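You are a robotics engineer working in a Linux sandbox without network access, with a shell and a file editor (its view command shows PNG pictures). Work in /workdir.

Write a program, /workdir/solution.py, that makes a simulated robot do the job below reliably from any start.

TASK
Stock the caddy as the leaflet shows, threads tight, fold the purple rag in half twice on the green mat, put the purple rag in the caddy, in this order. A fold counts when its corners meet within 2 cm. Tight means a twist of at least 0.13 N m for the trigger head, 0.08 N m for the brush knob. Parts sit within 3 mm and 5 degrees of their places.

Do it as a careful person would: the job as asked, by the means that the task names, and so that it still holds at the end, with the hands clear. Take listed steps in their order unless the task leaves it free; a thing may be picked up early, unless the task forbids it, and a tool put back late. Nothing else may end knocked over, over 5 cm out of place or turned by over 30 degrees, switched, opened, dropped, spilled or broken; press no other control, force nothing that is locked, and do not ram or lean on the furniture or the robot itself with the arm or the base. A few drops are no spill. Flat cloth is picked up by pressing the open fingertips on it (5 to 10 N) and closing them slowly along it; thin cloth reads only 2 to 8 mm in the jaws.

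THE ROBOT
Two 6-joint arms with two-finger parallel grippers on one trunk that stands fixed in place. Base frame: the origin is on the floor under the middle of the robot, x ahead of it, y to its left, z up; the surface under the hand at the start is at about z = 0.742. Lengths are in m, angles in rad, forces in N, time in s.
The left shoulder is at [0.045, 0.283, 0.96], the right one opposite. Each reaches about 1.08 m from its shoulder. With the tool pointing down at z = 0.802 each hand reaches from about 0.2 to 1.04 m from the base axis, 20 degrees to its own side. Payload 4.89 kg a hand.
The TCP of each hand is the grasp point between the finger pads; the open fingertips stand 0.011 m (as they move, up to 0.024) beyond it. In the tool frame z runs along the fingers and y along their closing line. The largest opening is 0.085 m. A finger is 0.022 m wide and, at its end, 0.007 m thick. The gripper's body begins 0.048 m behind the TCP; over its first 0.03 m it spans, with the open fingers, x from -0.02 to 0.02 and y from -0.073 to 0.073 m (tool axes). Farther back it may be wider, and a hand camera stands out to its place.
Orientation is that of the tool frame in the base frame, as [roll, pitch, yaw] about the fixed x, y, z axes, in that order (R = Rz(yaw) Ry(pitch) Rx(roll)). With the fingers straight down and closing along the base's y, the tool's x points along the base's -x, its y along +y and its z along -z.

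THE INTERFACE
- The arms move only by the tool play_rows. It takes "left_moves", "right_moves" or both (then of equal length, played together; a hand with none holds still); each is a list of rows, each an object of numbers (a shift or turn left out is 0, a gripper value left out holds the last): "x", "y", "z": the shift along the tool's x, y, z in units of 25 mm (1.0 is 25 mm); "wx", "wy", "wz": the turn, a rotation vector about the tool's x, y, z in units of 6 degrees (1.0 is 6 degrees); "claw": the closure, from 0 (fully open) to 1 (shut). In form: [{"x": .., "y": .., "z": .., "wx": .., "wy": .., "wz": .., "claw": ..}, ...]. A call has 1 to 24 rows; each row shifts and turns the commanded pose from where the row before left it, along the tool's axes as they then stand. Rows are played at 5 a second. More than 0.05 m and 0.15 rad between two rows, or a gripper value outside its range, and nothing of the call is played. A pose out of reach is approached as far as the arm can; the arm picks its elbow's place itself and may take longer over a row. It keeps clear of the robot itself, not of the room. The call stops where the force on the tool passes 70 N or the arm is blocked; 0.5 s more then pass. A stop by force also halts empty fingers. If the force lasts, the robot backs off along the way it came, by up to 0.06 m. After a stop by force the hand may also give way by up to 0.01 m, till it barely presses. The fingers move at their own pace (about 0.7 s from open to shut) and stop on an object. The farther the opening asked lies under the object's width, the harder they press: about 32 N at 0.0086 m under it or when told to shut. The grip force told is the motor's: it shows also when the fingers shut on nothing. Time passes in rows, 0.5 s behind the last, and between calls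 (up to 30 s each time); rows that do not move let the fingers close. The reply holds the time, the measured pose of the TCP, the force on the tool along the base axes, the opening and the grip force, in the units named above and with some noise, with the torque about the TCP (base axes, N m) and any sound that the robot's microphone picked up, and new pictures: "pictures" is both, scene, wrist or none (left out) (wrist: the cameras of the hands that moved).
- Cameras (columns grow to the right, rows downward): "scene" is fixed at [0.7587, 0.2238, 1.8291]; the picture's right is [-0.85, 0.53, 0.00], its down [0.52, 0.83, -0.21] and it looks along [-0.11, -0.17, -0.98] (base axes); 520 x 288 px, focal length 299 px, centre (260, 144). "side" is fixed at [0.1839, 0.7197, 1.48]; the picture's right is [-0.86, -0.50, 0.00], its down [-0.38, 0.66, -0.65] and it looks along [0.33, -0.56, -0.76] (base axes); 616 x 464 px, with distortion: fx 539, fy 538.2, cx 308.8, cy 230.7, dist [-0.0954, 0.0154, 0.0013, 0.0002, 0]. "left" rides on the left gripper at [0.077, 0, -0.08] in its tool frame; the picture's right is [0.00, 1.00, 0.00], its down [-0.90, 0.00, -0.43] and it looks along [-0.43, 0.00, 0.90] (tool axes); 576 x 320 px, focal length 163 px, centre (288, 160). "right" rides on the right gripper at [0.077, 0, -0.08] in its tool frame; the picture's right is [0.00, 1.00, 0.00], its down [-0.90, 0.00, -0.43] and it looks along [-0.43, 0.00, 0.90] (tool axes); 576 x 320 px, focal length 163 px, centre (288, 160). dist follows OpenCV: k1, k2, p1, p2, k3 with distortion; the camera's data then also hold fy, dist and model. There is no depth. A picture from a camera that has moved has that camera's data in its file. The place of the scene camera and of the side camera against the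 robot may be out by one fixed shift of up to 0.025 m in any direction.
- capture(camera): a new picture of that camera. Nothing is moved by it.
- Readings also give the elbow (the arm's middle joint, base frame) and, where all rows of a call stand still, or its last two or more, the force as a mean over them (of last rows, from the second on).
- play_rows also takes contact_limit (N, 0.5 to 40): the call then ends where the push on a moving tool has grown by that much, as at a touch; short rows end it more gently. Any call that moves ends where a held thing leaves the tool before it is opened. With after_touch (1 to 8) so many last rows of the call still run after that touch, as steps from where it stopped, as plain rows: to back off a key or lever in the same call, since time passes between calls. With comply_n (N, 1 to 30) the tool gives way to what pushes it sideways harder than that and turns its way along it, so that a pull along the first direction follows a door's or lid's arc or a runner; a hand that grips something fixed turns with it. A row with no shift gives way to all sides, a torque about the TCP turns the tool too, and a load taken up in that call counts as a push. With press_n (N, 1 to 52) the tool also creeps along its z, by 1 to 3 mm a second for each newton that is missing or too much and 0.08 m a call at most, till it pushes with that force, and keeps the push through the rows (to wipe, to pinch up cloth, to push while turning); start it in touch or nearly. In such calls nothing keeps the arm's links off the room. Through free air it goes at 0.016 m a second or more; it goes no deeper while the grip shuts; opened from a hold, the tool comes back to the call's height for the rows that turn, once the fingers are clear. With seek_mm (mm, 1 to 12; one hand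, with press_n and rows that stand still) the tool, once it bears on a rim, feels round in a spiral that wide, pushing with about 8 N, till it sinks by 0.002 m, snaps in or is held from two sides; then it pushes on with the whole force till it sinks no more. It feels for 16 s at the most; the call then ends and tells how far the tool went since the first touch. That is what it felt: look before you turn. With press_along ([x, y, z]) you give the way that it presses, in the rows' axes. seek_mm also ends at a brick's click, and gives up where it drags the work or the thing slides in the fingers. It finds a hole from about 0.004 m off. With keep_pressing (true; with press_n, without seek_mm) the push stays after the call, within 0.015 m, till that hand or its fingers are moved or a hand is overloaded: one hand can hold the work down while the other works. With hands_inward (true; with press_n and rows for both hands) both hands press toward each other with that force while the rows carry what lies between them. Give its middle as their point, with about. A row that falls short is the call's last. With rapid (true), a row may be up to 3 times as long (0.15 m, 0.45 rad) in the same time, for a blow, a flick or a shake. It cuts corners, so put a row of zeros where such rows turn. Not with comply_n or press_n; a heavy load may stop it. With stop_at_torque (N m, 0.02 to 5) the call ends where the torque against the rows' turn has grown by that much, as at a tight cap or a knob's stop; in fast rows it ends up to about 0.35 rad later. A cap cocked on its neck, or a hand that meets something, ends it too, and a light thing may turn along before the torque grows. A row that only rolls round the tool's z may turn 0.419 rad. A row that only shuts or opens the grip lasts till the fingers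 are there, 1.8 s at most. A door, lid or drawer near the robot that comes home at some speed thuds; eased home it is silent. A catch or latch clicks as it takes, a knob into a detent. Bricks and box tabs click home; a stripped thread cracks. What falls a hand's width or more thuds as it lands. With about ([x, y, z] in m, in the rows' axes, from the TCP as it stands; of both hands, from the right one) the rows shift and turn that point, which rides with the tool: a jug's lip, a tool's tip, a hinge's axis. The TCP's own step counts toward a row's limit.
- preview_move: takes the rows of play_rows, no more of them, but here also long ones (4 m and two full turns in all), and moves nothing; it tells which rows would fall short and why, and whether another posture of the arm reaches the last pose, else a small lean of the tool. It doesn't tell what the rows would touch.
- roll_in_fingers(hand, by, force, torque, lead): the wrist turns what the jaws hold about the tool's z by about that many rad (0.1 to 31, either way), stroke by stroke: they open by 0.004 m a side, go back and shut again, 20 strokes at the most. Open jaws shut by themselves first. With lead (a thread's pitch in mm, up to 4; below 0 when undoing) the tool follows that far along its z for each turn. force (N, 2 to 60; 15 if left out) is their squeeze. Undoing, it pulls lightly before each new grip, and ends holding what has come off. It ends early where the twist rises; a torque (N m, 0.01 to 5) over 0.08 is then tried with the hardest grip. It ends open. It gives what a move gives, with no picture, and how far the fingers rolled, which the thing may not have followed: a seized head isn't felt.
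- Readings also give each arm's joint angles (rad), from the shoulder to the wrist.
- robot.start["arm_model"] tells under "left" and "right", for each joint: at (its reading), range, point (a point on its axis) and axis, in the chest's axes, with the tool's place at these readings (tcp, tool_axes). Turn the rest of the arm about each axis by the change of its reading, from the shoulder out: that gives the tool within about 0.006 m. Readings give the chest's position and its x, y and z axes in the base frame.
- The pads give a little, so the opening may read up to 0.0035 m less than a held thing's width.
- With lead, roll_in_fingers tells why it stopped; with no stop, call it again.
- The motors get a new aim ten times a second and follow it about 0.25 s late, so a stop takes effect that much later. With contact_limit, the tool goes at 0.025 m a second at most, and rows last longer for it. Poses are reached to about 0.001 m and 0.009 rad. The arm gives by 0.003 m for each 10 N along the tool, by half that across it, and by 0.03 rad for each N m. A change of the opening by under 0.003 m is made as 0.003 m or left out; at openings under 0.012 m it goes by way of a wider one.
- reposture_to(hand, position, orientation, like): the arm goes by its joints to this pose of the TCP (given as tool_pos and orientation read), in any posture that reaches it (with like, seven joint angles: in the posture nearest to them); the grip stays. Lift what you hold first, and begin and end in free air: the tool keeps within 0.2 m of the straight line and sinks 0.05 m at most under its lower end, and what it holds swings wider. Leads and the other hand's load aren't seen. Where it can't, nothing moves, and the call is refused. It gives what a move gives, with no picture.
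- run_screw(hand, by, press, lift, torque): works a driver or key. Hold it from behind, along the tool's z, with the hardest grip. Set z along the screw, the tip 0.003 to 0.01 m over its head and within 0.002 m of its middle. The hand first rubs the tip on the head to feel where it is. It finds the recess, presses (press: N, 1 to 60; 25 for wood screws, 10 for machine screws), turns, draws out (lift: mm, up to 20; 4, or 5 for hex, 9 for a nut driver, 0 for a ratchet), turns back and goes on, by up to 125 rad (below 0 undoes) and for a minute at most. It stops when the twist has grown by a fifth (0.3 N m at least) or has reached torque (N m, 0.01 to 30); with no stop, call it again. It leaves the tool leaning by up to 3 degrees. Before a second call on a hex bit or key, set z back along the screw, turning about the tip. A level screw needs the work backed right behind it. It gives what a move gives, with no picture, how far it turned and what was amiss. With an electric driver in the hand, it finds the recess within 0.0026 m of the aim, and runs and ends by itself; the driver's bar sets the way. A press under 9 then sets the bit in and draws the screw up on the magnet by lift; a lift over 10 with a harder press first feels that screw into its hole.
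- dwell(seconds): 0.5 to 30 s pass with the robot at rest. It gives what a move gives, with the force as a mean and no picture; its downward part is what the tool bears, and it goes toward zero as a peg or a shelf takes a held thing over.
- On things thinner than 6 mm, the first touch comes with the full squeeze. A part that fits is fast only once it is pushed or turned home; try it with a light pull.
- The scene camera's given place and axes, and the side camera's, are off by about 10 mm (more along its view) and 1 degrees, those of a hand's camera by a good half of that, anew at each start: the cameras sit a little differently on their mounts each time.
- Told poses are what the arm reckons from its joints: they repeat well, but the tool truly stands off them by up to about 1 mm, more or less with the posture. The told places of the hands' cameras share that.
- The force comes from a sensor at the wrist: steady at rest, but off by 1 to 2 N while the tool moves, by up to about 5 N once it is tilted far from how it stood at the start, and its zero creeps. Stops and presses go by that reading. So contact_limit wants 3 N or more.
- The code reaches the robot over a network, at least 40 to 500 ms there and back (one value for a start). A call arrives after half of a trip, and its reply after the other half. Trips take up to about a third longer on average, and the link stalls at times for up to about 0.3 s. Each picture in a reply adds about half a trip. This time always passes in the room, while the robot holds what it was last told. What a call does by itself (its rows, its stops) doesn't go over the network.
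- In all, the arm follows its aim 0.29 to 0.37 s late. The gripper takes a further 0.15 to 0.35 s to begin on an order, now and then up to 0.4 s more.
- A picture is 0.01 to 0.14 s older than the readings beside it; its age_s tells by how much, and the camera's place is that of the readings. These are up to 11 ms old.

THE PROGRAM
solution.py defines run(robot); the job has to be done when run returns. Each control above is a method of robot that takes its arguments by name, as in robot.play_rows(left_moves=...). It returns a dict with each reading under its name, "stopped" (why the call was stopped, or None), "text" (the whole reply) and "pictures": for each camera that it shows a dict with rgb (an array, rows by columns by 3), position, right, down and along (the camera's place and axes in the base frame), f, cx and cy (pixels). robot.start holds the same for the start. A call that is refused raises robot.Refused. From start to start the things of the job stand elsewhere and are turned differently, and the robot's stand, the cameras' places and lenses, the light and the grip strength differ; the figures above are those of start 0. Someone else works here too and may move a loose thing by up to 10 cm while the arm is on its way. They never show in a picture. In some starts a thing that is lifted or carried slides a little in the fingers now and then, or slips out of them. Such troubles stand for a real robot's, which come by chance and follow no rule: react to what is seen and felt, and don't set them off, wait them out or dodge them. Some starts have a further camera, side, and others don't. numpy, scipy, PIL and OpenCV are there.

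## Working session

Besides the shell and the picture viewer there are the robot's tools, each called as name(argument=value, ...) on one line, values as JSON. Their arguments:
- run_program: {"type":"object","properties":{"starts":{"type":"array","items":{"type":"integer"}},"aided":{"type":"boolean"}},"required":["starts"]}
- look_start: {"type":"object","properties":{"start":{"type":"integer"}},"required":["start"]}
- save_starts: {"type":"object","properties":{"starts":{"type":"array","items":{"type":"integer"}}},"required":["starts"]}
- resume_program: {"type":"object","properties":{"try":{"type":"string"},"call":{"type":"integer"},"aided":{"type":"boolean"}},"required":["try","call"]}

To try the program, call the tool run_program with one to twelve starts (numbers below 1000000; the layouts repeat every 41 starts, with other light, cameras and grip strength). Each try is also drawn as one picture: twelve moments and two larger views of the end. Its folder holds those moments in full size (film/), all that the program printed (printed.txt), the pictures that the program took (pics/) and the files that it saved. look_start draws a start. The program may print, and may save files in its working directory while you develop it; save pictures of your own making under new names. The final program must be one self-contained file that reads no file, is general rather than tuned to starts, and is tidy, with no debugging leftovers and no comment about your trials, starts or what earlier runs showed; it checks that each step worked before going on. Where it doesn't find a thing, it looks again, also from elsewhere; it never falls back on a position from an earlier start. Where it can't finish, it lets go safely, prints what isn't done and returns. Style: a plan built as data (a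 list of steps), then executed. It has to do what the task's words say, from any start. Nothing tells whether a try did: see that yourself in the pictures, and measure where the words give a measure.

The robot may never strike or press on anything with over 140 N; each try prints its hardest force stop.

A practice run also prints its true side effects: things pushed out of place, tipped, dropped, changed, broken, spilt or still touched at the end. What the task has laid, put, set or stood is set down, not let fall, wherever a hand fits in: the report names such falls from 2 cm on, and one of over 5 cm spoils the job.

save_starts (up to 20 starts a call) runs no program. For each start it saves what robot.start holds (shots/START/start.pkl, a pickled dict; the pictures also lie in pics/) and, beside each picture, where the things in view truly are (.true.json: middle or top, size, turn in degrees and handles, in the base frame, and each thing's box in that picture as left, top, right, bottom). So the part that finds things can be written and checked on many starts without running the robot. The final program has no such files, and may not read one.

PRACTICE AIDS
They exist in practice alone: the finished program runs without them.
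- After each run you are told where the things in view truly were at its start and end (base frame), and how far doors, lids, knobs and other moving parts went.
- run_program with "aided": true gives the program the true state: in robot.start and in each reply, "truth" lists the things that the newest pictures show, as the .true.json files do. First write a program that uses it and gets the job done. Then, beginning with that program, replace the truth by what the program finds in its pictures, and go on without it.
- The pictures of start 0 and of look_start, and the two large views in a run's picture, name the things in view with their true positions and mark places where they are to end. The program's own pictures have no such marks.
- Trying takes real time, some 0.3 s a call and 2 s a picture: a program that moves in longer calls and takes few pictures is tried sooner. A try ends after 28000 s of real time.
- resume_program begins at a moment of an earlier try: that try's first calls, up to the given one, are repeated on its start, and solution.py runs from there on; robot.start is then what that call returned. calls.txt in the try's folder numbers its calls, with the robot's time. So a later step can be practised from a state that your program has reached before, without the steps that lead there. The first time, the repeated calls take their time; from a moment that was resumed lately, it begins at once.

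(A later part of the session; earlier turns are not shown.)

```bash
cd /workdir; cat dev/wrap.py dev/cl.py tools/rv.py tools/load.py tools/t16.py tools/t18.py
```

```text
# ---- development aids (not in the final program)
import pickle, time, traceback, os, re
np.set_printoptions(precision=3, suppress=True, linewidth=250)
class D: items=[]; T={}; bench=None; out=None; t0=time.time()
NAMES={'bottle':'square bottle','brush':'seat brush'}
def truth_error(name,s,R=None):
    t=D.T.get(NAMES.get(name,name))
    if t is None or 'centre' not in t: return ''
    e=(s.middle-t['centre'])*1000
    if name=='caddy': return 'err %s yaw %.1f'%(e[:2].round(1),wrap(math.degrees(s.pose.yaw)-t['yaw'],360))
    return 'err %s tilt %d/%d'%((e if R is None else e@R).round(1),math.degrees(s.pose.tilt),t['tilt'])
def trace(*a):
    if a[0]=='carry':
        c=a[1]; T0,T1=c.start@c.grip.pose,c.end@c.grip.pose
        a=('carry %s cost %.2f rank %d slant %d>%d home %s'%(c.arm.side,c.cost,c.grip.rank,180-math.degrees(T0.tilt),180-math.degrees(T1.tilt),c.home),c.start.p,c.end.p)
    elif str(a[0]).startswith('in hand'):
        arm,h=a[1:]; d=h.drift()
        a=(a[0],'score %.2f/%d'%(h.score,h.seen),'drift',(d[[0,2]]*1000).round(1),'%.1fdeg'%math.degrees(d[4]),'| assumed',truth_error(arm.load.name,Sighting(h.shape,h.guess),arm.pose.R),'| fit',truth_error(arm.load.name,h,arm.pose.R))
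    print('%4.0f #%d v%d'%(D.bench.body.readings['clock'],D.calls,len(D.items)-1),*a,file=D.out,flush=True)
def dev_begin(bench):
    D.bench=bench; D.out=open('dev.txt','w'); D.calls=0; D.items=[]; D.T={}
    def truths(r):
        for t in r.get('truth') or []: D.T[t['name']+('_top' if 'top' in t else '')]=t
    truths(bench.body.robot.start)
    call=Body.call
    def logged(self,name,**k):
        r=call(self,name,**k); D.calls+=1; truths(r)
        if r.get('stopped') and not any(x in k for x in ('contact_limit','stop_at_torque')): trace('STOPPED',r['stopped'])
        for l in r['text'].split('\n'):
            if 'sound' in l.lower() or 'heard' in l.lower(): trace('SOUND',l[:150])
        if name=='capture':
            arm=getattr(self,k['camera']); pic=dict(r['pictures'][arm.side]); pic['jpg']=cv2.imencode('.png',pic.pop('rgb'))[1]
            D.items.append(dict(tag=getattr(D,'tag',''),side=arm.side,pic=pic,readings={k:v for k,v in self.readings.items() if k.startswith(SIDES)},truth=dict(D.T),call=D.calls,
                mount=(arm.mount.p,arm.mount.R),load=arm.load and arm.load.shape and (arm.load.name,arm.load.pose.p,arm.load.pose.R),things={k.name:(s.pose.p,s.pose.R) for k,s in bench.things.items()},mat=bench.mat and (bench.mat.p,bench.mat.R)))
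        return r
    Body.call=logged
    rec=Bench.recognise
    def recognise(self,views,kind):
        s=rec(self,views,kind); trace('  found',kind.name,'n%d merit %.2f'%(len(views),s.merit),s.middle,'tilt %d'%math.degrees(s.pose.tilt),truth_error(kind.name,s)); return s
    Bench.recognise=recognise
    ref=refine
    def refine2(views,kind,pose,others=(),reaches=(3,2,1.5,1.5),play=ANY_WAY):
        s=ref(views,kind,pose,others,reaches,play)
        if len(views)==1 or play is IN_SEAT: trace('  check',kind.name,'n%d merit %.2f score %.2f/%d gap %.1f'%(len(views),s.merit,s.score,s.seen,kind.gap(s.pose,pose)*1000),(s.drift()[:3]*1000).round(1),truth_error(kind.name,s))
        return s
    globals()['refine']=refine2
main_run=run
def run(robot):
    try: main_run(robot)
    except Exception: print(traceback.format_exc()[-900:]); trace(traceback.format_exc())
    finally:
        trace('END real %.0f cpu %.0f'%(time.time()-D.t0,time.process_time()))
        pickle.dump(dict(start={k:v for k,v in robot.start.items()},items=D.items,clutter=D.bench.clutter),open('log.pkl','wb'))
import os,re
START=int(re.findall(r'start(\d+)',os.getcwd())[-1]); V=START//41
def clear(x):
    b=x.b; L,R=b.arms; M=np.array(x.T['green mat_top']['top'])
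    b.move({L:[Pose([0.4,0.6,1.05],fingers_down())],R:[Pose([M[0]-0.05,M[1]-0.25,1.05],fingers_down())]}); x.snap(R)
    C=x.pose('caddy')
    for n,tip,w,xy in (('square bottle',0.068,0.05,(-0.06,-0.1)),('roll cover',0.05,0.046,(0.06,-0.1)),('lint roll',0.05,0.039,(0.06,0.02)),('seat brush',0.012,0.035,(-0.05,0.01)),('brush knob',0.01,0.028,(0,-0.04))):
        P=x.pose(n); yaw=wrap(P.yaw+(np.pi/2 if 'brush' in n else 0),np.pi if 'brush' in n else np.pi/2)
        G=Pose(P.p+UP*(tip+finger_reach(w)),fingers_down(yaw))
        R.set_opening(w+0.022); R.move(R.pose.at_height(0.95),G.at_height(0.95),G); R.set_opening(0)
        D=Pose(C([*xy,0])*[1,1,0]+UP*(G.p[2]+0.007),fingers_down(0))
        if 'knob' in n or 'brush' in n: D=D.raised(0.07)
        R.move(G.at_height(1.0),D.at_height(1.0),D); R.set_opening(w+0.02); R.move(D.at_height(1.0))
    R.move(Pose([M[0],M[1]-0.15,1.05],fingers_down())); x.snap(R,'cleared')
def corners(x): return np.array(x.T['purple rag']['own_corners'])
def rag(x,tag,cam=None):
    L,R=x.b.arms
    x.snap(cam or R,tag); c=corners(x); t=x.T['purple rag']
    x.log[-1]['corners']=c
    print(tag,'t%.0f'%x.b.readings['clock'],'w%.1f %.1f'%(L.opening*1000,R.opening*1000),'open',t.get('lies_open'),'top %.0f'%((t['top_z']-TABLE)*1000),' '.join('(%d,%d,%d)'%tuple(p) for p in ((c-[0,0,TABLE])*1000).round()),'|',' '.join(a.side[0]+'(%d,%d,%d)'%tuple(p) for a in (L,R) for p in (a.pose.local(c)*1000).round() if norm(p)<60),{k:v for k,v in t.items() if k not in('name','centre','corners','top_z','own_corners','lies_open','box')} or '')
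def pinch(x,G,op=0.03,force=7,high=0.012):
    """G: {arm: pose with fingertip point as p}"""
    b=x.b; c0=1-op/0.085
    b.play({a:[{'claw':c0}] for a in G})
    P={a:g.shifted(-g.axis*finger_reach(op)+UP*high) for a,g in G.items()}
    b.move({a:[a.pose.at_height(max(a.pose.p[2],0.92)),p.at_height(0.92),p] for a,p in P.items()})
    for a in G:
        a.play(a.rows([a.pose.raised(-0.004*(i+1)) for i in range(int(high/0.004)+2)]),contact_limit=4)
        a.play([{'claw':c0}]*2+[{'claw':c0+(1-c0)*(i+1)/6} for i in range(6)]+[{'claw':1.0}]*2,press_n=force,press_along=(-a.pose.R[2]).tolist())
        print('   pinch',a.side,'z %.1f w %.1f'%((a.pose.p[2]-TABLE)*1000,a.opening*1000),a.force)
def tip(a): return Pose(a.pose([0,0,0.024]),a.pose.R)
def tcp(p,R): return Pose(p-R[:,2]*0.024,R)
def flat(p): return np.array([p[0],p[1],TABLE])
def look(x,tag,c=None):
    L,R=x.b.arms; c=corners(x).mean(0) if c is None else c
    x.b.move({L:[L.pose.at_height(1.0),Pose([0.45,0.35,1.02],fingers_down(-1.0))],R:[R.pose.at_height(1.0),Pose([c[0],c[1]-0.0,1.0],fingers_down(np.pi/2))]}); rag(x,tag)
def spread(x,M):
    b=x.b; L,R=b.arms
    b.move({a:[a.pose.raised(0.05)] for a in b.arms},step=0.02)
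    yc=M[1]-0.12; x0=M[0]-0.14
    RL,RR=fingers_down(-np.pi/2),fingers_down(np.pi/2)
    def both(X,z,half): return {L:[tcp(np.array([X,yc+half,TABLE+z]),RL)],R:[tcp(np.array([X,yc-half,TABLE+z]),RR)]}
    b.move({a:[a.pose.at_height(1.0)] for a in b.arms},step=0.03)
    b.move(both(x0,0.31,0.10),step=0.03); b.play({a:[{'x':0}]*3 for a in b.arms})
    b.move(both(x0,0.31,0.15),step=0.004,contact_limit=3); half=(L.pose.p[1]-R.pose.p[1])/2-0.003
    rag(x,'hang %.3f'%half)
    W=[both(x0-0.02,0.275,half),both(x0+0.02,0.25,half),both(x0+0.275,0.012,half)]
    b.move({a:[w[a][0] for w in W] for a in b.arms},step=0.02)
    b.play({a:[{'claw':0.6}] for a in b.arms}); look(x,'laid')
def first(x,M):
    L,R=x.b.arms; c=corners(x)
    pinch(x,{L:Pose(flat(c[3]+heading(np.radians(190))*0.02),fingers_down(np.radians(-130))),R:Pose(flat(c[2]+np.array([0.016,0.012,0])),fingers_down(np.radians(0)))},0.035,high=0.024)
    spread(x,M)
def arc(s,goal,ax,lean,h,end): return [tcp(s.p+(goal-s.p)*(1-np.cos(np.pi*t))/2+UP*(h*np.sin(np.pi*t)+end*t),turn(ax*lean*t)@s.R) for t in np.linspace(0,1,13)[1:]]
def fold1(x,op,lean,short,rel,end=0.014):
    b=x.b; L,R=b.arms; c=corners(x)
    far=np.argsort(-c[:,0])[:2]; near=np.argsort(c[:,0])[:2]; far=far[np.argsort(-c[far,1])]; near=near[np.argsort(-c[near,1])]
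    e=unit((c[far[1]]-c[far[0]])*[1,1,0]); n=np.cross(e,UP)
    G={L:Pose(flat(c[far[0]]+e*0.012+n*(op/2-0.003)),fingers_down(bearing(e))),R:Pose(flat(c[far[1]]-e*0.012+n*(op/2-0.003)),fingers_down(bearing(-e)))}
    pinch(x,G,op); x.snap(R); c=corners(x)
    b.move({a:arc(tip(a),flat(c[j])+(e if a is L else -e)*0.012-n*short,np.cross(UP,n),lean,0.085,end) for a,j in ((L,near[0]),(R,near[1]))},step=0.02)
    b.play({a:[{'claw':1-rel/0.085}] for a in b.arms}); b.move({a:[a.pose.shifted(-a.pose.axis*0.05)] for a in b.arms},step=0.015); look(x,'fold1')
    c=corners(x); print('   FOLD1',op,lean,short,rel,[(((c[i]-c[j])@n*1000).round(),((c[i]-c[j])@e*1000).round()) for i,j in zip(far,near)])
def fold2(x,op,lean,short,rel,along):
    b=x.b; L,R=b.arms; c=corners(x); o=np.argsort(c[:,1]); r,l=o[:2],o[2:]
    n=unit((c[l].mean(0)-c[r].mean(0))*[1,1,0]); e=np.cross(n,UP); edge=c[r][np.argmin(c[r]@n)]; edge=edge+e*((c[r].mean(0)-edge)@e)
    pinch(x,{R:Pose(flat(edge+e*along+n*(op/2-0.004)),fingers_down(bearing(e)))},op,high=0.02); rag(x,'pinched2'); c=corners(x)
    R.move(*arc(tip(R),flat(c[l].mean(0))+e*along-n*short,np.cross(UP,n),lean,0.08,0.022),step=0.02); rag(x,'over2')
    R.set_opening(rel); R.move(R.pose.shifted(-R.pose.axis*0.06),step=0.015); look(x,'fold2')
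    c=corners(x); print('   FOLD2',op,lean,short,rel,along,[(((p-c[l].mean(0))@n*1000).round(),((p-c[l].mean(0))@e*1000).round()) for p in c[[*r,*l]]])
def carry(x,op,along,rel):
    b=x.b; L,R=b.arms; c=corners(x); n=np.array([0,-1.,0]); e=np.array([1.,0,0]); p=np.array([c[:,0].mean(),c[:,1].max(),TABLE])
    pinch(x,{R:Pose(p+e*along+n*(op/2-0.004),fingers_down(0))},op,high=0.03,force=9); rag(x,'pinched4')
    s=tip(R); R.move(tcp(s.p+n*0.03+UP*0.1,s.R),tcp(s.p+n*0.06+UP*0.17,s.R),step=0.02); R.rest(3)
    H=R.pose; L.move(Pose(H.p+[0,0.26,-0.02],turn([-1.0,0,0])@fingers_down(np.pi/2))); rag(x,'side',L); L.move(Pose([0.45,0.35,1.02],fingers_down(-1.0)))
    R.move(tcp(s.p+n*0.25+UP*0.17,s.R),tcp(s.p+n*0.25+UP*0.115,s.R),tcp(s.p+n*0.13+UP*0.02,s.R),step=0.02); rag(x,'over4')
    R.set_opening(rel); R.move(R.pose.shifted(-R.pose.axis*0.06),step=0.015); look(x,'carried')
def midcarry(x,op,yaw,off,to,force=9,rel=0.08):
    b=x.b; L,R=b.arms; t=x.T['purple rag']; c=corners(x); m=flat(t['centre']); d=unit((c.mean(0)-m)*[1,1,0])
    q=np.array(t['corners']); a=wrap(bearing(q[1]-q[0]),np.pi/2)
    pinch(x,{R:Pose(m+d*off,fingers_down(a+yaw))},op,high=0.035,force=force); rag(x,'pinchedM')
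    s=R.pose; R.move(s.raised(0.14),step=0.02); R.rest(3)
    H=R.pose; L.move(Pose(H.p+[0,0.26,0.02],turn([-0.9,0,0])@fingers_down(np.pi/2))); rag(x,'side',L); L.move(Pose([0.45,0.35,1.02],fingers_down(-1.0)))
    R.move(s.raised(0.14).shifted(to),s.raised(0.03).shifted(to),step=0.02); R.move(s.raised(-0.005).shifted(to),step=0.004,contact_limit=3); rag(x,'overM')
    c0=1-R.opening/0.085; c1=1-rel/0.085
    R.play([{'claw':c0+(c1-c0)*(i+1)/6} for i in range(6)]+[{'x':0}]*2,press_n=2); R.move(R.pose.raised(0.06),step=0.015); look(x,'carried')
    c=corners(x); print('   SPREAD',np.linalg.norm((c[:,None]-c)[...,:2],axis=-1).max().round(3),np.linalg.norm(c[:,None]-c,axis=-1).max().round(3))
def scoop(x,p,n,op,tilt,force,out=0.004,rel=0.05,tilt2=None,lean=0.0):
    """p: edge point; n: inward"""
    b=x.b; L,R=b.arms; e=np.cross(UP,n); c0=1-op/0.085
    R0=turn(-e*tilt)@fingers_down(bearing(e) if e[0]>-0.3 else bearing(-e))
    side=-R0[:,1]*np.sign(R0[:,1]@n)
    P=Pose(flat(p)-n*out-side*op/2-R0[:,2]*finger_reach(op)+UP*0.025,R0)
    R.set_opening(op); R.move(P.at_height(0.92),P); R.move(P.raised(-0.03),step=0.004,contact_limit=5)
    z0=R.pose.p[2]
    rows=R.rows([R.pose]*2+[R.pose.turned(turn(-e*((tilt2 or tilt)-tilt)*(i+1)/8),R.pose([0,0,.022])) for i in range(8)])+[{},{}]
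    for r,c in zip(rows,[c0]*2+[c0+(0.9-c0)*(i+1)/8 for i in range(8)]+[1.0]*2): r['claw']=c
    R.play(rows,press_n=force,press_along=(-R.pose.R[2]).tolist()); print('   z0 %.1f z %.1f'%((z0-TABLE)*1000,(R.pose.p[2]-TABLE)*1000),R.force); rag(x,'scooped')
    s=tip(R); R.move(tcp(s.p+n*0.03+UP*0.1,s.R),tcp(s.p+n*0.06+UP*0.19,s.R),step=0.02); R.rest(2)
    H=R.pose; L.move(Pose(H.p+[0,0.28,-0.02],turn([-1.0,0,0])@fingers_down(np.pi/2))); rag(x,'side',L); L.move(Pose([0.45,0.35,1.02],fingers_down(-1.0)))
    q=flat(s.p)+[0.05,-0.05,0]; R1=turn(-e*lean)@s.R
    R.move(tcp(q+n*0.11+UP*0.19,s.R),tcp(q+n*0.11+UP*0.125,s.R),tcp(q+n*0.07+UP*0.09,s.R),tcp(q+UP*0.016,R1),step=0.02); rag(x,'over4')
    R.set_opening(rel); R.move(R.pose.shifted(-R.pose.axis*0.06),step=0.015); look(x,'carried')
    c=corners(x); print('   SPREAD',np.linalg.norm((c[:,None]-c)[...,:2],axis=-1).max().round(3),np.linalg.norm(c[:,None]-c,axis=-1).max().round(3))
exec(open('tools/load.py').read())
def trace(*a): pass
KINDS={k.name:k for k in (caddy,rack,*PARTS)}
NAMES={'bottle':'square bottle','brush':'seat brush'}
def rlog(run,which=None):
    """views of a dev run; each with .load .things .truth; mounts = last ones"""
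    run=run if run.startswith('runs/') else 'runs/'+run
    d=pickle.load(open(f'{run}/log.pkl','rb')); r=Rb(); r.start=d['start']; b=Body(r); out={}
    for e in d['items']: getattr(b,e['side']).mount=Pose(*e['mount'])
    for i,e in enumerate(d['items']):
        if which is not None and not (which(i,e) if callable(which) else i in which or i<2): continue
        b.readings.update(e['readings']); pic=e['pic']; pic['rgb']=cv2.imdecode(pic['jpg'],1)
        v=View(pic,getattr(b,e['side'])); v.rgb=pic['rgb']; v.truth=e['truth']; v.n=i; v.item=e; v.opening=v.arm.opening
        v.load=e['load'] and Sighting(KINDS[e['load'][0]].shape,v.tool@Pose(*e['load'][1:]))
        v.things={KINDS[k]:Sighting(KINDS[k].shape,Pose(*p)) for k,p in e['things'].items()}; v.mat=e['mat'] and Pose(*e['mat']); out[i]=v
    b.clutter=d.get('clutter'); return b,out
def truepose(v):
    n=v.item['load'][0]; t=v.truth[NAMES.get(n,n)]; return Sighting(v.load.shape,v.load.pose.shifted(t['centre']-v.load.middle))
def label(im,text): cv2.putText(im,text,(3,12),0,.45,(255,255,255)); return im
if __name__=='__main__':
    # rv.py cols mode run:i,j ...   mode: load | true | all | raw | lab
    cols,mode=int(sys.argv[1]),sys.argv[2]; ims=[]
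    for a in sys.argv[3:]:
        run,ids=a.split(':'); ids=[int(i) for i in ids.split(',')]; b,V=rlog(run,ids)
        for i in ids:
            v=V[i]
            if mode in('load','true'): ims.append(label(overlay(v,[truepose(v) if mode=='true' else v.load],v.tool([0,0,0.025]),(75,85),2.2),a.split(':')[0]+' %d'%i))
            else: ims.append(label(overlay(v,list(v.things.values()) if mode=='all' else [],None,(288,160),1.3 if cols<3 else 0.9,mode=='lab'),run+' %d'%i))
    save(ims,cols)
import sys,glob,pickle,os,time
os.chdir('/workdir')
for f in sorted(glob.glob('src/*.py')): exec(compile(open(f).read(),f,'exec'))
np.set_printoptions(precision=4,suppress=True,linewidth=200)
sys.path.insert(0,'tools')
class Rb: pass
def replay(run,tags=None):
    d=pickle.load(open(f'{run}/log.pkl','rb')); r=Rb(); r.start=d['start']; b=Body(r); pics=r.start['pictures']
    b.first=[View(pics[a.side],a) for a in b.arms]+[View(pics['scene'])] if 'scene' in pics else []; out=[]
    for i,e in enumerate(d['items']):
        if tags and e['tag'] not in tags and i not in tags: continue
        b.readings.update(e['readings']); pic=e['pic']
        if 'jpg' in pic: pic['rgb']=cv2.imdecode(pic['jpg'],1)
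        v=View(pic,getattr(b,e['side'])); v.tag=e['tag']; v.rgb=pic['rgb']; v.truth=e.get('truth'); v.n=i; v.item=e; v.tool=v.arm.pose; out.append(v)
    return b,out,d['items'][-1].get('truth')
PAL=dict(mat=(40,90,50),grey=(160,160,160),beige=(220,210,170),blue=(40,90,220),purple=(170,60,220),wood=(130,90,30),amber=(255,190,90),orange=(255,100,0),red=(220,0,40),green=(0,255,80),dark=(20,20,20),white=(255,255,255),unseen=(60,0,0))
def labelimg(v): return np.array([PAL[c] for c in COLOURS],np.uint8)[v.labels]
def overlay(v,sightings,centre=None,half=60,sc=4,labels=False,base=None):
    im=base if base is not None else labelimg(v) if labels else v.rgb
    c=v.project(centre) if centre is not None else v.centre
    hw,hh=(half,half) if np.isscalar(half) else half
    M=np.array([[sc,0,sc*(hw-c[0])],[0,sc,sc*(hh-c[1])]],float)
    o=cv2.warpAffine(im,M,(int(2*hw*sc),int(2*hh*sc)),flags=cv2.INTER_CUBIC)
    for s in sightings:
        _,uv,_=edge_samples(v,s,sightings)
        for u in uv@M[:,:2].T+M[:,2]: cv2.circle(o,tuple((u*8).round().astype(int).tolist()),6,(255,255,0),-1,cv2.LINE_AA,3)
    return o
def save(ims,cols,name='a'):
    H=max(a.shape[0] for a in ims);W=max(a.shape[1] for a in ims); rows=(len(ims)+cols-1)//cols
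    M=np.zeros((rows*H,cols*W,3),np.uint8)
    for i,a in enumerate(ims): M[i//cols*H:i//cols*H+a.shape[0],i%cols*W:i%cols*W+a.shape[1]]=a
    cv2.imwrite(f'view/{name}.png',M[:,:,::-1])
def truthpose(t,shape=None):
    return Pose([t['centre'][0],t['centre'][1],t['foot_top_z'][0]],yawed(math.radians(t['yaw'])))
RUNS=sorted(glob.glob('runs/015_*'))
exec(open('tools/crops.py').read().split("if __name__")[0])
def trace(*a): pass
def cached(bench,V,r):
    f=r+'/stock.pkl'
    if not os.path.exists(f):
        bench.take_stock(V); pickle.dump(({k.name:(s.pose.p,s.pose.R) for k,s in bench.things.items()},bench.clutter),open(f,'wb'))
    d,bench.clutter=pickle.load(open(f,'rb')); bench.things={k:Sighting(k.shape,Pose(*d[k.name])) for k in (caddy,rack,*PARTS) if k.name in d}
def one(r):
    b,V,T,mat,F=loaded(r,['survey']); bench=Bench(b); bench.mat=mat; t0=time.time(); cached(bench,V,r); out=[r[-2:]+' %.0fs clutter %d'%(time.time()-t0,len(bench.clutter))]
    for step in PLAN:
        t0=time.time(); line=step.kind.name.split()[-1]
        for i in range(3):
            try: c=choose_carry(bench,step)
            except Trouble as e: line+=' '+str(e); break
            T0,T1=c.start@c.grip.pose,c.end@c.grip.pose
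            line+=' %s%.1f r%d %d>%d'%(c.arm.side[0].upper(),c.cost,c.grip.rank,round(180-math.degrees(T0.tilt)),round(180-math.degrees(T1.tilt)))
            bench.things[step.kind]=Sighting(step.kind.shape,c.end)
            if c.home: break
        bench.seated[step.kind]=step.place; bench.note(caddy,bench.things[caddy]); out.append(line+' (%.0fs)'%(time.time()-t0))
    q=mat.local(bench.clutter); q=q[np.argsort(q[:,2])]; im=np.zeros((200,340,3),np.uint8)
    col=cv2.applyColorMap((q[:,2]/0.28*255).clip(0,255).astype(np.uint8)[:,None],cv2.COLORMAP_TURBO)[:,0,::-1]
    for p,c in zip(q,col): cv2.circle(im,(int((0.72-p[1])/0.004),int((0.5-p[0])/0.004)),1,c.tolist(),-1)
    cv2.rectangle(im,(int(0.27/0.004),int(.3/.004)),(int(1.17/.004),int(.7/.004)),(0,120,0))
    return ' | '.join(out),im
from multiprocessing import Pool
R=Pool(2).map(one,[r for r in RUNS if len(sys.argv)<2 or r[-2:] in sys.argv[1:]])
for l,_ in R: print(l)
save([i for _,i in R],4)
exec(open('tools/rv.py').read().split("if __name__")[0])
def rounded(side,r,z):
    return np.vstack([np.c_[sx*(side/2-r)+r*np.cos(a),sy*(side/2-r)+r*np.sin(a),[z]*len(a)] for k,(sx,sy) in enumerate(((1,1),(-1,1),(-1,-1),(1,-1))) for a in [np.radians(90*k+np.array([0,30,60,90]))]])
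W=[]
for run,ids in (('024_start49',[14,15]),('024_start59',[14,15,19]),('024_start44',[14,15])):
    b,V=rlog(run,ids); W+=[V[i] for i in ids]
for side,r,h,hn in [(49.4,6.5,91,114),(49.4,9,91,114),(48.5,6.5,91,114),(48,7,91,114),(48,9,91,114),(48,7,94,114),(48,7,91,112),(47,7,91,114)]:
    S=Shape(Solid(rounded(side,r,0),rounded(side,r,h),ring(14,hn,16),creases=False,**GREEN),rod(25.6,hn,128,bore=18.8,**GREEN)); out=[]
    for v in W:
        s=Sighting(S,v.load.pose,IN_HAND,v.tool.R); fit([v],[s],(5,3,2,1.5,1.5)); d=s.drift(); out.append([d[0]*1000,d[2]*1000,np.degrees(d[4]),s.score])
    print(side,r,h,hn,np.mean(out,0).round(2),np.std(out,0).round(2))
rnd=np.random.default_rng(0)
for run in ('024_start49','024_start44'):
    b,V=rlog(run)
    import re
    for l in open(f'runs/{run}/dev.txt'):
        m=re.search(r'v(\d+)\s+check (.*) n1',l)
        if not m: continue
        v=V[int(m[1])]; k=KINDS[m[2]]
        if k not in v.things or v.load and k is not caddy: continue
        if v.load: v.labels[v.silhouette(v.load.shape,v.load.pose,5)]=UNSEEN
        others=[s for kk,s in v.things.items() if kk is not k]; out=[]
        for d in (0,0.006,0.012,0.03,0.06):
            o=[]
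            for i in range(1 if d==0 else 6):
                P=v.things[k].pose.shifted(d*heading(rnd.random()*6.3)); s=refine([v],k,P,others,(2,1.5),(0.002,)*3+(0.02,)*3); o.append((s.merit,s.score,2*s.merit-s.score,k.gap(s.pose,P)*1000))
            out.append('%.2f/%.2f/%d'%max(o)[1:])
        print(m[1],k.name[:8],*out)
```

View /workdir/start0/pics/000_side.png

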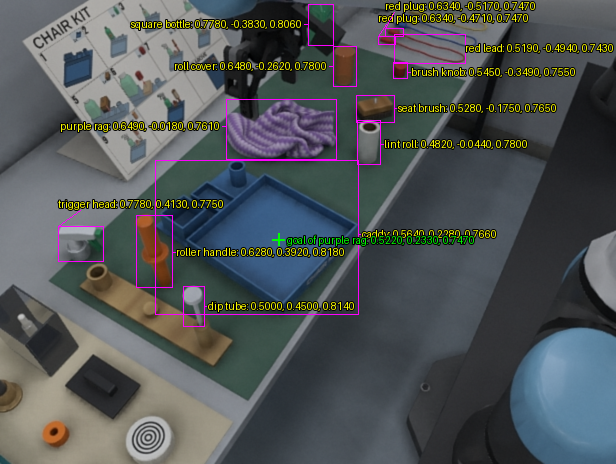

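```bash
cd /workdir; ls runs | tail -30; ls runs/024_start49; cat runs/024_start49/dev.txt | cut -c1-200 | tail -70
```

```text
015_start43
015_start44
015_start49
015_start52
015_start57
015_start59
015_start61
015_start63
015_start66
015_start67
015_start71
015_start77
016_start2
016_start4
016_start6
017_start2
017_start43
017_start84
018_start125
018_start2
018_start43
018_start84
019_start43
020_start43
021_start43
022_start43
023_start43
024_start44
024_start49
024_start59
calls.txt
dev.txt
film
film.png
log.pkl
pics
printed.txt
solution.py
 198 #70 v27 ===== screw on the trigger head
 212 #76 v30   found trigger head n3 merit 0.69 [0.558 0.412 0.778] tilt 89 err [ 0.8 -0.2  0.2] tilt 89/88
 212 #76 v30   check trigger head n1 merit 0.67 score 0.81/163 gap 0.4 [-0.3 -0.2 -0.1] err [ 0.5 -0.4  0.2] tilt 88/88
 212 #76 v30 carry left cost 6.30 rank 0 slant 29>59 home False [0.562 0.38  0.759] [ 0.474 -0.212  0.742]
 225 #79 v31   check trigger head n1 merit 0.60 score 0.66/186 gap 1.3 [-0.7 -0.8  0.8] err [ 0.1 -1.   1. ] tilt 89/88
 232 #81 v31 take True [ 0.5 -1.8 -1.4] 0.0189 0.018000000000000002
 232 #82 v32 in hand grip score 0.63/95 drift [ 2.1 -1.1] 2.1deg | assumed err [-0.   0.4 -0.3] tilt 88/88 | fit err [ 2.1  0.6 -1.3] tilt 91/88
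 241 #85 v33 in hand relay score 0.46/95 drift [-1.9  1.1] 0.5deg | assumed err [-0.1  0.  -0.1] tilt 0/2 | fit err [-1.9  0.3  1. ] tilt 0/2
 244 #86 v33 set down at -0.1
 269 #96 v36   found trigger head n3 merit 0.57 [ 0.459 -0.201  0.775] tilt 0 err [-0.8 -0.7 -0.1] tilt 0/0
 269 #96 v36   check trigger head n1 merit 0.54 score 0.63/149 gap 0.4 [0.1 0.1 0.2] err [-0.7 -0.6  0.1] tilt 0/0
 269 #96 v36 carry left cost 1.65 rank 0 slant 0>0 home True [ 0.474 -0.213  0.742] [0.687 0.251 0.863]
 286 #101 v37   check trigger head n1 merit 0.46 score 0.40/132 gap 2.3 [ 1.5  0.2 -1.1] err [ 0.7 -0.5 -1.2] tilt 0/0
 290 #103 v37 take True [ 0.2 -0.6 -0.8] 0.0185 0.018000000000000002
 290 #104 v38 in hand grip score 0.50/68 drift [-0.6  0.8] 0.5deg | assumed err [-0.2 -0.1  0.2] tilt 0/2 | fit err [-0.8  0.2  1. ] tilt 0/2
 296 #106 v39 in hand over score 0.57/69 drift [ 1.1 -0.4] 2.8deg | assumed err [-0.7  0.5 -0. ] tilt 0/1 | fit err [ 0.4  0.6 -0.5] tilt 2/1
 296 #106 v39   check caddy n1 merit 0.60 score 0.80/581 gap 0.6 [-0.2  0.4  0.4] err [-0.2  0.6] yaw -0.2
 302 #109 v39   peck 0 left -2.6 at [ 0.4 -0.7] [ 0.4  0.1 -0.7]
 302 #109 v39 arc 2.9000000000000004 2.8000000000000003
 311 #111 v39   stroke True total 166 z 123.3 [-3.6  0.7  3.3] [0.0, 0.22, 0.03] 0.0181 yaw -76 None
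 331 #117 v39   stroke True total 346 z 120.3 [-3.2  0.9  4.8] [0.15, 0.17, 0.03] 0.0181 yaw 104 None
 350 #123 v39   stroke True total 526 z 119.1 [-0.9  0.2  4.5] [0.16, -0.03, 0.04] 0.0181 yaw -76 None
 369 #129 v39   stroke True total 706 z 118.3 [-2.6  1.   4.3] [0.03, 0.03, 0.04] 0.0181 yaw 104 None
 382 #134 v39   stroke False total 886 z 118.1 [0.  0.9 0. ] [-0.01, -0.17, -0.15] 0.0181 yaw 74 stopped in row 8 (left hand): the torque grew by the amount asked; the commanded pose is now the measur
 384 #135 v39   rest [-0.03, -0.05, -0.03]
 401 #143 v42   found caddy n3 merit 0.62 [0.585 0.185 0.767] tilt 0 err [0.2 0.2] yaw -0.2
 401 #143 v42   check trigger head n3 merit 0.48 score 0.61/352 gap 3.9 [ 1.2  0.5 -2.6] err [ 0.6  0.5 -1. ] tilt 1/0
 401 #143 v42 ===== put in the brush
 421 #150 v45   found brush n3 merit 0.60 [ 0.57  -0.373  0.765] tilt 0 err [-0.5 -1.2  0. ] tilt 0/0
 421 #150 v45   check brush n1 merit 0.59 score 0.67/224 gap 1.9 [-0.7 -0.9 -1.5] err [-1.2 -2.  -1.5] tilt 1/0
 421 #150 v45 carry right cost 2.47 rank 0 slant 0>0 home True [ 0.57  -0.373  0.742] [0.687 0.18  0.748]
 431 #153 v46   check brush n1 merit 0.61 score 0.69/194 gap 1.1 [-0.1  1.  -0.1] err [-0.6 -0.1 -0.1] tilt 0/0
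 436 #155 v46 take True [ 0.4 -0.6 -0.4] 0.0699 0.069
 436 #156 v47 in hand grip score 0.67/164 drift [-0.5  0.9] 2.6deg | assumed err [-0.4 -0.2 -0. ] tilt 0/0 | fit err [-0.9 -0.2  0.9] tilt 2/0
 445 #159 v48 in hand over score 0.65/162 drift [-0.3 -0.3] 3.2deg | assumed err [-0.1  0.2 -0. ] tilt 0/0 | fit err [-0.4  0.5 -0.3] tilt 3/0
 445 #159 v48   check caddy n1 merit 0.46 score 0.56/435 gap 1.1 [-0.7 -0.7  0.5] err [-0.5 -0.5] yaw -0.2
 452 #162 v48   peck 0 left -1.2 at [-0.3 -0.5] [0.4 0.7 0.8]
 469 #170 v51   found caddy n3 merit 0.54 [0.585 0.185 0.768] tilt 0 err [-0.1 -0.2] yaw -0.2
 469 #170 v51   check brush n3 merit 0.65 score 0.67/482 gap 2.5 [ 0.8  0.5 -1.2] err [-0.1  0.2  0.4] tilt 3/0
 469 #170 v51 ===== screw on the brush knob
 484 #176 v54   found brush knob n3 merit 0.74 [ 0.574 -0.225  0.755] tilt 0 err [-0.9 -0.7 -0.2] tilt 0/0
 484 #176 v54   check brush knob n1 merit 0.70 score 0.79/63 gap 0.5 [-0.1  0.4 -0.2] err [-1.  -0.3 -0.4] tilt 0/0
 484 #176 v54 carry right cost 1.95 rank 0 slant 0>0 home True [ 0.574 -0.225  0.742] [0.686 0.18  0.787]
 493 #179 v55   check brush knob n1 merit 0.64 score 0.72/57 gap 0.9 [-0.   0.7  0.5] err [-0.9  0.1  0.2] tilt 0/0
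 498 #181 v55 take True [ 0.6 -0.  -0.6] 0.0275 0.0277
 498 #182 v56 in hand grip score 0.40/21 drift [-0.8 -0.4] -0.9deg | assumed err [0.9 0.5 0.2] tilt 0/0 | fit err [ 0.1  0.5 -0.2] tilt 0/0
 504 #184 v57 in hand over score 0.79/21 drift [-0.9  0.1] -1.3deg | assumed err [ 0.7 -0.3  0.7] tilt 0/0 | fit err [-0.2 -0.3  0.9] tilt 1/0
 504 #184 v57   check caddy n1 merit 0.51 score 0.70/527 gap 1.0 [-0.4 -0.8  0.2] err [-0.6 -1.1] yaw -0.1
 510 #187 v57   peck 0 left -2.6 at [-0.4 -0.3] [0. 0. 1.]
 510 #187 v57 arc 0.8 0.9
 513 #188 v57   stroke True total 46 z 44.8 [-0.8  0.   4.9] [-0.02, 0.0, 0.04] 0.0275 yaw 134 None
 525 #192 v57   stroke True total 143 z 43.9 [0.2 0.  3.2] [0.01, 0.03, 0.03] 0.0273 yaw 134 None
 538 #196 v57   stroke True total 241 z 44.4 [-0.4  0.2  4.7] [-0.02, -0.04, 0.02] 0.0279 yaw 134 None
 550 #200 v57   stroke True total 338 z 43.8 [-2.5 -0.3  3.6] [-0.11, 0.06, 0.03] 0.0279 yaw 134 None
 562 #204 v57   stroke True total 435 z 42.7 [0.6 0.8 2.8] [-0.07, 0.07, 0.02] 0.0275 yaw 134 None
 575 #208 v57   stroke True total 533 z 43.8 [0.2 0.6 3.5] [-0.06, -0.06, 0.03] 0.0275 yaw 134 None
 586 #212 v57   stroke True total 630 z 43.9 [ 0.4 -0.6  5.7] [0.0, 0.13, 0.03] 0.0279 yaw 134 None
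 598 #216 v57   stroke True total 728 z 43.3 [2.8 1.  3.1] [-0.04, 0.08, 0.03] 0.0275 yaw 134 None
 610 #220 v57   stroke True total 825 z 42.5 [0.2 1.2 3.2] [-0.18, -0.01, 0.04] 0.0275 yaw 134 None
 622 #224 v57   stroke True total 922 z 42.0 [ 0.  -0.1  5.6] [-0.05, 0.11, 0.03] 0.0279 yaw 134 None
 635 #228 v57   stroke True total 1020 z 40.4 [-0.4  1.4  3.2] [-0.18, 0.0, 0.03] 0.0275 yaw 134 None
 647 #232 v57   stroke True total 1117 z 41.4 [-0.4 -0.1  3.6] [-0.06, 0.06, 0.03] 0.0275 yaw 134 None
 659 #236 v57   stroke True total 1215 z 41.2 [-0.2  0.5  3.4] [-0.14, -0.08, 0.02] 0.0279 yaw 134 None
 671 #240 v57   stroke True total 1312 z 41.7 [1.  1.  2.6] [-0.17, -0.06, 0.03] 0.0275 yaw 133 None
 683 #244 v57   stroke True total 1409 z 41.8 [-0.6 -0.5  2.6] [0.01, 0.09, 0.03] 0.0275 yaw 134 None
 695 #248 v57   stroke True total 1507 z 40.8 [ 0.1 -0.3  5.4] [-0.08, 0.04, 0.02] 0.0279 yaw 134 None
 707 #252 v57   stroke True total 1604 z 39.4 [-0.9  0.2  4.4] [-0.11, 0.03, 0.02] 0.0275 yaw 134 None
 720 #256 v57   stroke True total 1702 z 39.3 [0.5 0.7 4.1] [-0.15, 0.25, 0.03] 0.0275 yaw 134 None
 728 #259 v57 TROUBLE the brush knob doesn't get tight
 728 #259 v57 END real 711 cpu 99
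```

```bash
cd /workdir; cat runs/024_start49/dev.txt | cut -c1-170 | head -42; grep -h "check.*n3" runs/024_*/dev.txt | cut -c1-170; cat runs/024_start49/printed.txt | tail -5; tail -5 runs/024_start49/calls.txt | cut -c1-300
```

```text
  28 #16 v9   found caddy n10 merit 0.62 [0.585 0.185 0.767] tilt 0 err [ 0.  -0.1] yaw -0.1
  28 #16 v9   found caddy n10 merit 0.65 [0.585 0.185 0.766] tilt 0 err [-0.3  0.1] yaw -0.1
  28 #16 v9   found rack n10 merit 0.70 [0.601 0.35  0.774] tilt 0 
  28 #16 v9   found bottle n10 merit 0.61 [ 0.769 -0.258  0.806] tilt 0 err [-0.3 -1.9  0.1] tilt 0/0
  28 #16 v9   found roller handle n10 merit 0.74 [0.792 0.279 0.817] tilt 0 err [ 0.2 -0.5 -0.6] tilt 0/0
  28 #16 v9   found roll cover n10 merit 0.61 [ 0.568 -0.292  0.781] tilt 0 err [-0.7 -0.8  0.9] tilt 0/0
  28 #16 v9   found brush n10 merit 0.63 [ 0.57  -0.373  0.766] tilt 0 err [-0.9 -0.8  1. ] tilt 0/0
  28 #16 v9   found brush knob n10 merit 0.78 [ 0.575 -0.224  0.757] tilt 3 err [-0.4 -0.4  2.1] tilt 3/0
  28 #16 v9   found lint roll n10 merit 0.68 [ 0.701 -0.245  0.781] tilt 0 err [-0.7 -1.   0.6] tilt 0/0
  28 #16 v9   found dip tube n10 merit 0.60 [0.5   0.35  0.815] tilt 0 err [ 0.3 -0.1  0.5] tilt 0/0
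  28 #16 v9   found trigger head n10 merit 0.60 [0.558 0.412 0.779] tilt 87 err [1.  0.  1.3] tilt 87/88
  28 #16 v9 ===== put in the bottle
  75 #23 v12   found bottle n3 merit 0.69 [ 0.768 -0.257  0.806] tilt 0 err [-0.8 -0.9 -0. ] tilt 0/0
  75 #23 v12   check bottle n1 merit 0.64 score 0.80/204 gap 1.2 [ 0.2 -0.2  1. ] err [-0.6 -1.   1. ] tilt 0/0
  75 #23 v12 carry right cost 1.88 rank 0 slant 15>15 home True [ 0.768 -0.257  0.742] [0.686 0.251 0.746]
  84 #26 v13   check bottle n1 merit 0.58 score 0.63/192 gap 2.5 [ 1.9  0.3 -1.2] err [ 1.  -0.5 -1.3] tilt 0/0
  91 #28 v13 take True [ 0.4  0.2 -0.2] 0.0468 0.0494
  91 #29 v14 in hand grip score 0.57/84 drift [-5.9  6.6] 3.1deg | assumed err [ 0.7 -0.7 -0.2] tilt 0/0 | fit err [-5.1 -0.5  6.5] tilt 2/0
  99 #32 v15 in hand over score 0.70/86 drift [-5.5  7.8] 5.0deg | assumed err [-0.2 -0.4  0.2] tilt 0/0 | fit err [-5.6 -0.2  8. ] tilt 4/0
  99 #32 v15   check caddy n1 merit 0.48 score 0.55/470 gap 1.3 [-0.6  0.   1.2] err [-0.9 -0.3] yaw -0.2
 106 #35 v15   peck 0 left 0.5 at [0.3 0. ] [1.4 0.  1.5]
 123 #43 v18   found caddy n3 merit 0.60 [0.585 0.185 0.767] tilt 0 err [-0.4 -0.5] yaw -0.1
 123 #43 v18   check bottle n3 merit 0.68 score 0.73/437 gap 1.1 [-0.1  0.2 -1.1] err [-0.1 -0.5  0.6] tilt 0/0
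 123 #43 v18 ===== put in the dip tube
 145 #50 v21   found dip tube n3 merit 0.63 [0.5   0.35  0.813] tilt 0 err [ 0.2  0.1 -0.6] tilt 0/0
 145 #50 v21   check dip tube n1 merit 0.56 score 0.80/82 gap 1.2 [-0.4  0.  -0.6] err [-0.3  0.1 -1.2] tilt 0/0
 145 #50 v21 carry left cost 2.32 rank 0 slant 0>0 home True [0.499 0.351 0.749] [0.686 0.25  0.757]
 157 #53 v22   check dip tube n1 merit 0.61 score 0.85/84 gap 0.8 [ 0.1  0.1 -0.2] err [ 0.3  0.1 -0.8] tilt 0/0
 161 #55 v22 take True [-0.3  0.9  0.3] 0.0229 0.024800000000000003
 161 #56 v23 in hand grip score 0.57/103 drift [3.5 0. ] 3.2deg | assumed err [-0.4  1.   0.6] tilt 0/0 | fit err [3.1 0.9 0.6] tilt 3/0
 166 #58 v24 in hand over score 0.72/101 drift [-0.7  0.8] -0.4deg | assumed err [-0.8  1.6  0.8] tilt 0/1 | fit err [-1.5  1.1  1.6] tilt 0/1
 166 #58 v24   check caddy n1 merit 0.60 score 0.81/623 gap 1.0 [0.  1.  0.2] err [-0.4  0.5] yaw -0.2
 180 #62 v24   peck 0 left -2.1 at [0.7 0.4] [ 0.3 -0.1  0. ]
 198 #70 v27   found caddy n3 merit 0.63 [0.585 0.185 0.767] tilt 0 err [0.1 0.2] yaw -0.2
 198 #70 v27   check dip tube n3 merit 0.66 score 0.77/137 gap 1.9 [ 0.1 -0.5 -1.6] err [ 0.6  0.4 -0.6] tilt 0/0
 198 #70 v27 ===== screw on the trigger head
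 212 #76 v30   found trigger head n3 merit 0.69 [0.558 0.412 0.778] tilt 89 err [ 0.8 -0.2  0.2] tilt 89/88
 212 #76 v30   check trigger head n1 merit 0.67 score 0.81/163 gap 0.4 [-0.3 -0.2 -0.1] err [ 0.5 -0.4  0.2] tilt 88/88
 212 #76 v30 carry left cost 6.30 rank 0 slant 29>59 home False [0.562 0.38  0.759] [ 0.474 -0.212  0.742]
 225 #79 v31   check trigger head n1 merit 0.60 score 0.66/186 gap 1.3 [-0.7 -0.8  0.8] err [ 0.1 -1.   1. ] tilt 89/88
 232 #81 v31 take True [ 0.5 -1.8 -1.4] 0.0189 0.018000000000000002
 232 #82 v32 in hand grip score 0.63/95 drift [ 2.1 -1.1] 2.1deg | assumed err [-0.   0.4 -0.3] tilt 88/88 | fit err [ 2.1  0.6 -1.3] tilt 91/88
 113 #43 v18   check bottle n3 merit 0.69 score 0.74/443 gap 1.9 [-0.3 -0.7 -0.9] err [ 0.6  0.9 -0.7] tilt 0/0
 177 #71 v27   check dip tube n3 merit 0.70 score 0.88/134 gap 1.0 [ 0.1  0.4 -0.6] err [-1.4 -0.6  0.1] tilt 0/0
 308 #122 v36   check trigger head n3 merit 0.48 score 0.65/288 gap 2.4 [-0.  -0.2 -2.2] err [-2.4 -0.3 -0.5] tilt 0/0
 123 #43 v18   check bottle n3 merit 0.68 score 0.73/437 gap 1.1 [-0.1  0.2 -1.1] err [-0.1 -0.5  0.6] tilt 0/0
 198 #70 v27   check dip tube n3 merit 0.66 score 0.77/137 gap 1.9 [ 0.1 -0.5 -1.6] err [ 0.6  0.4 -0.6] tilt 0/0
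 401 #143 v42   check trigger head n3 merit 0.48 score 0.61/352 gap 3.9 [ 1.2  0.5 -2.6] err [ 0.6  0.5 -1. ] tilt 1/0
 469 #170 v51   check brush n3 merit 0.65 score 0.67/482 gap 2.5 [ 0.8  0.5 -1.2] err [-0.1  0.2  0.4] tilt 3/0
screw on the brush knob: the brush knob doesn't get tight
255 715.1 s play_rows
256 719.9 s play_rows
257 721.9 s play_rows
258 726.0 s play_rows
259 728.0 s play_rows
```

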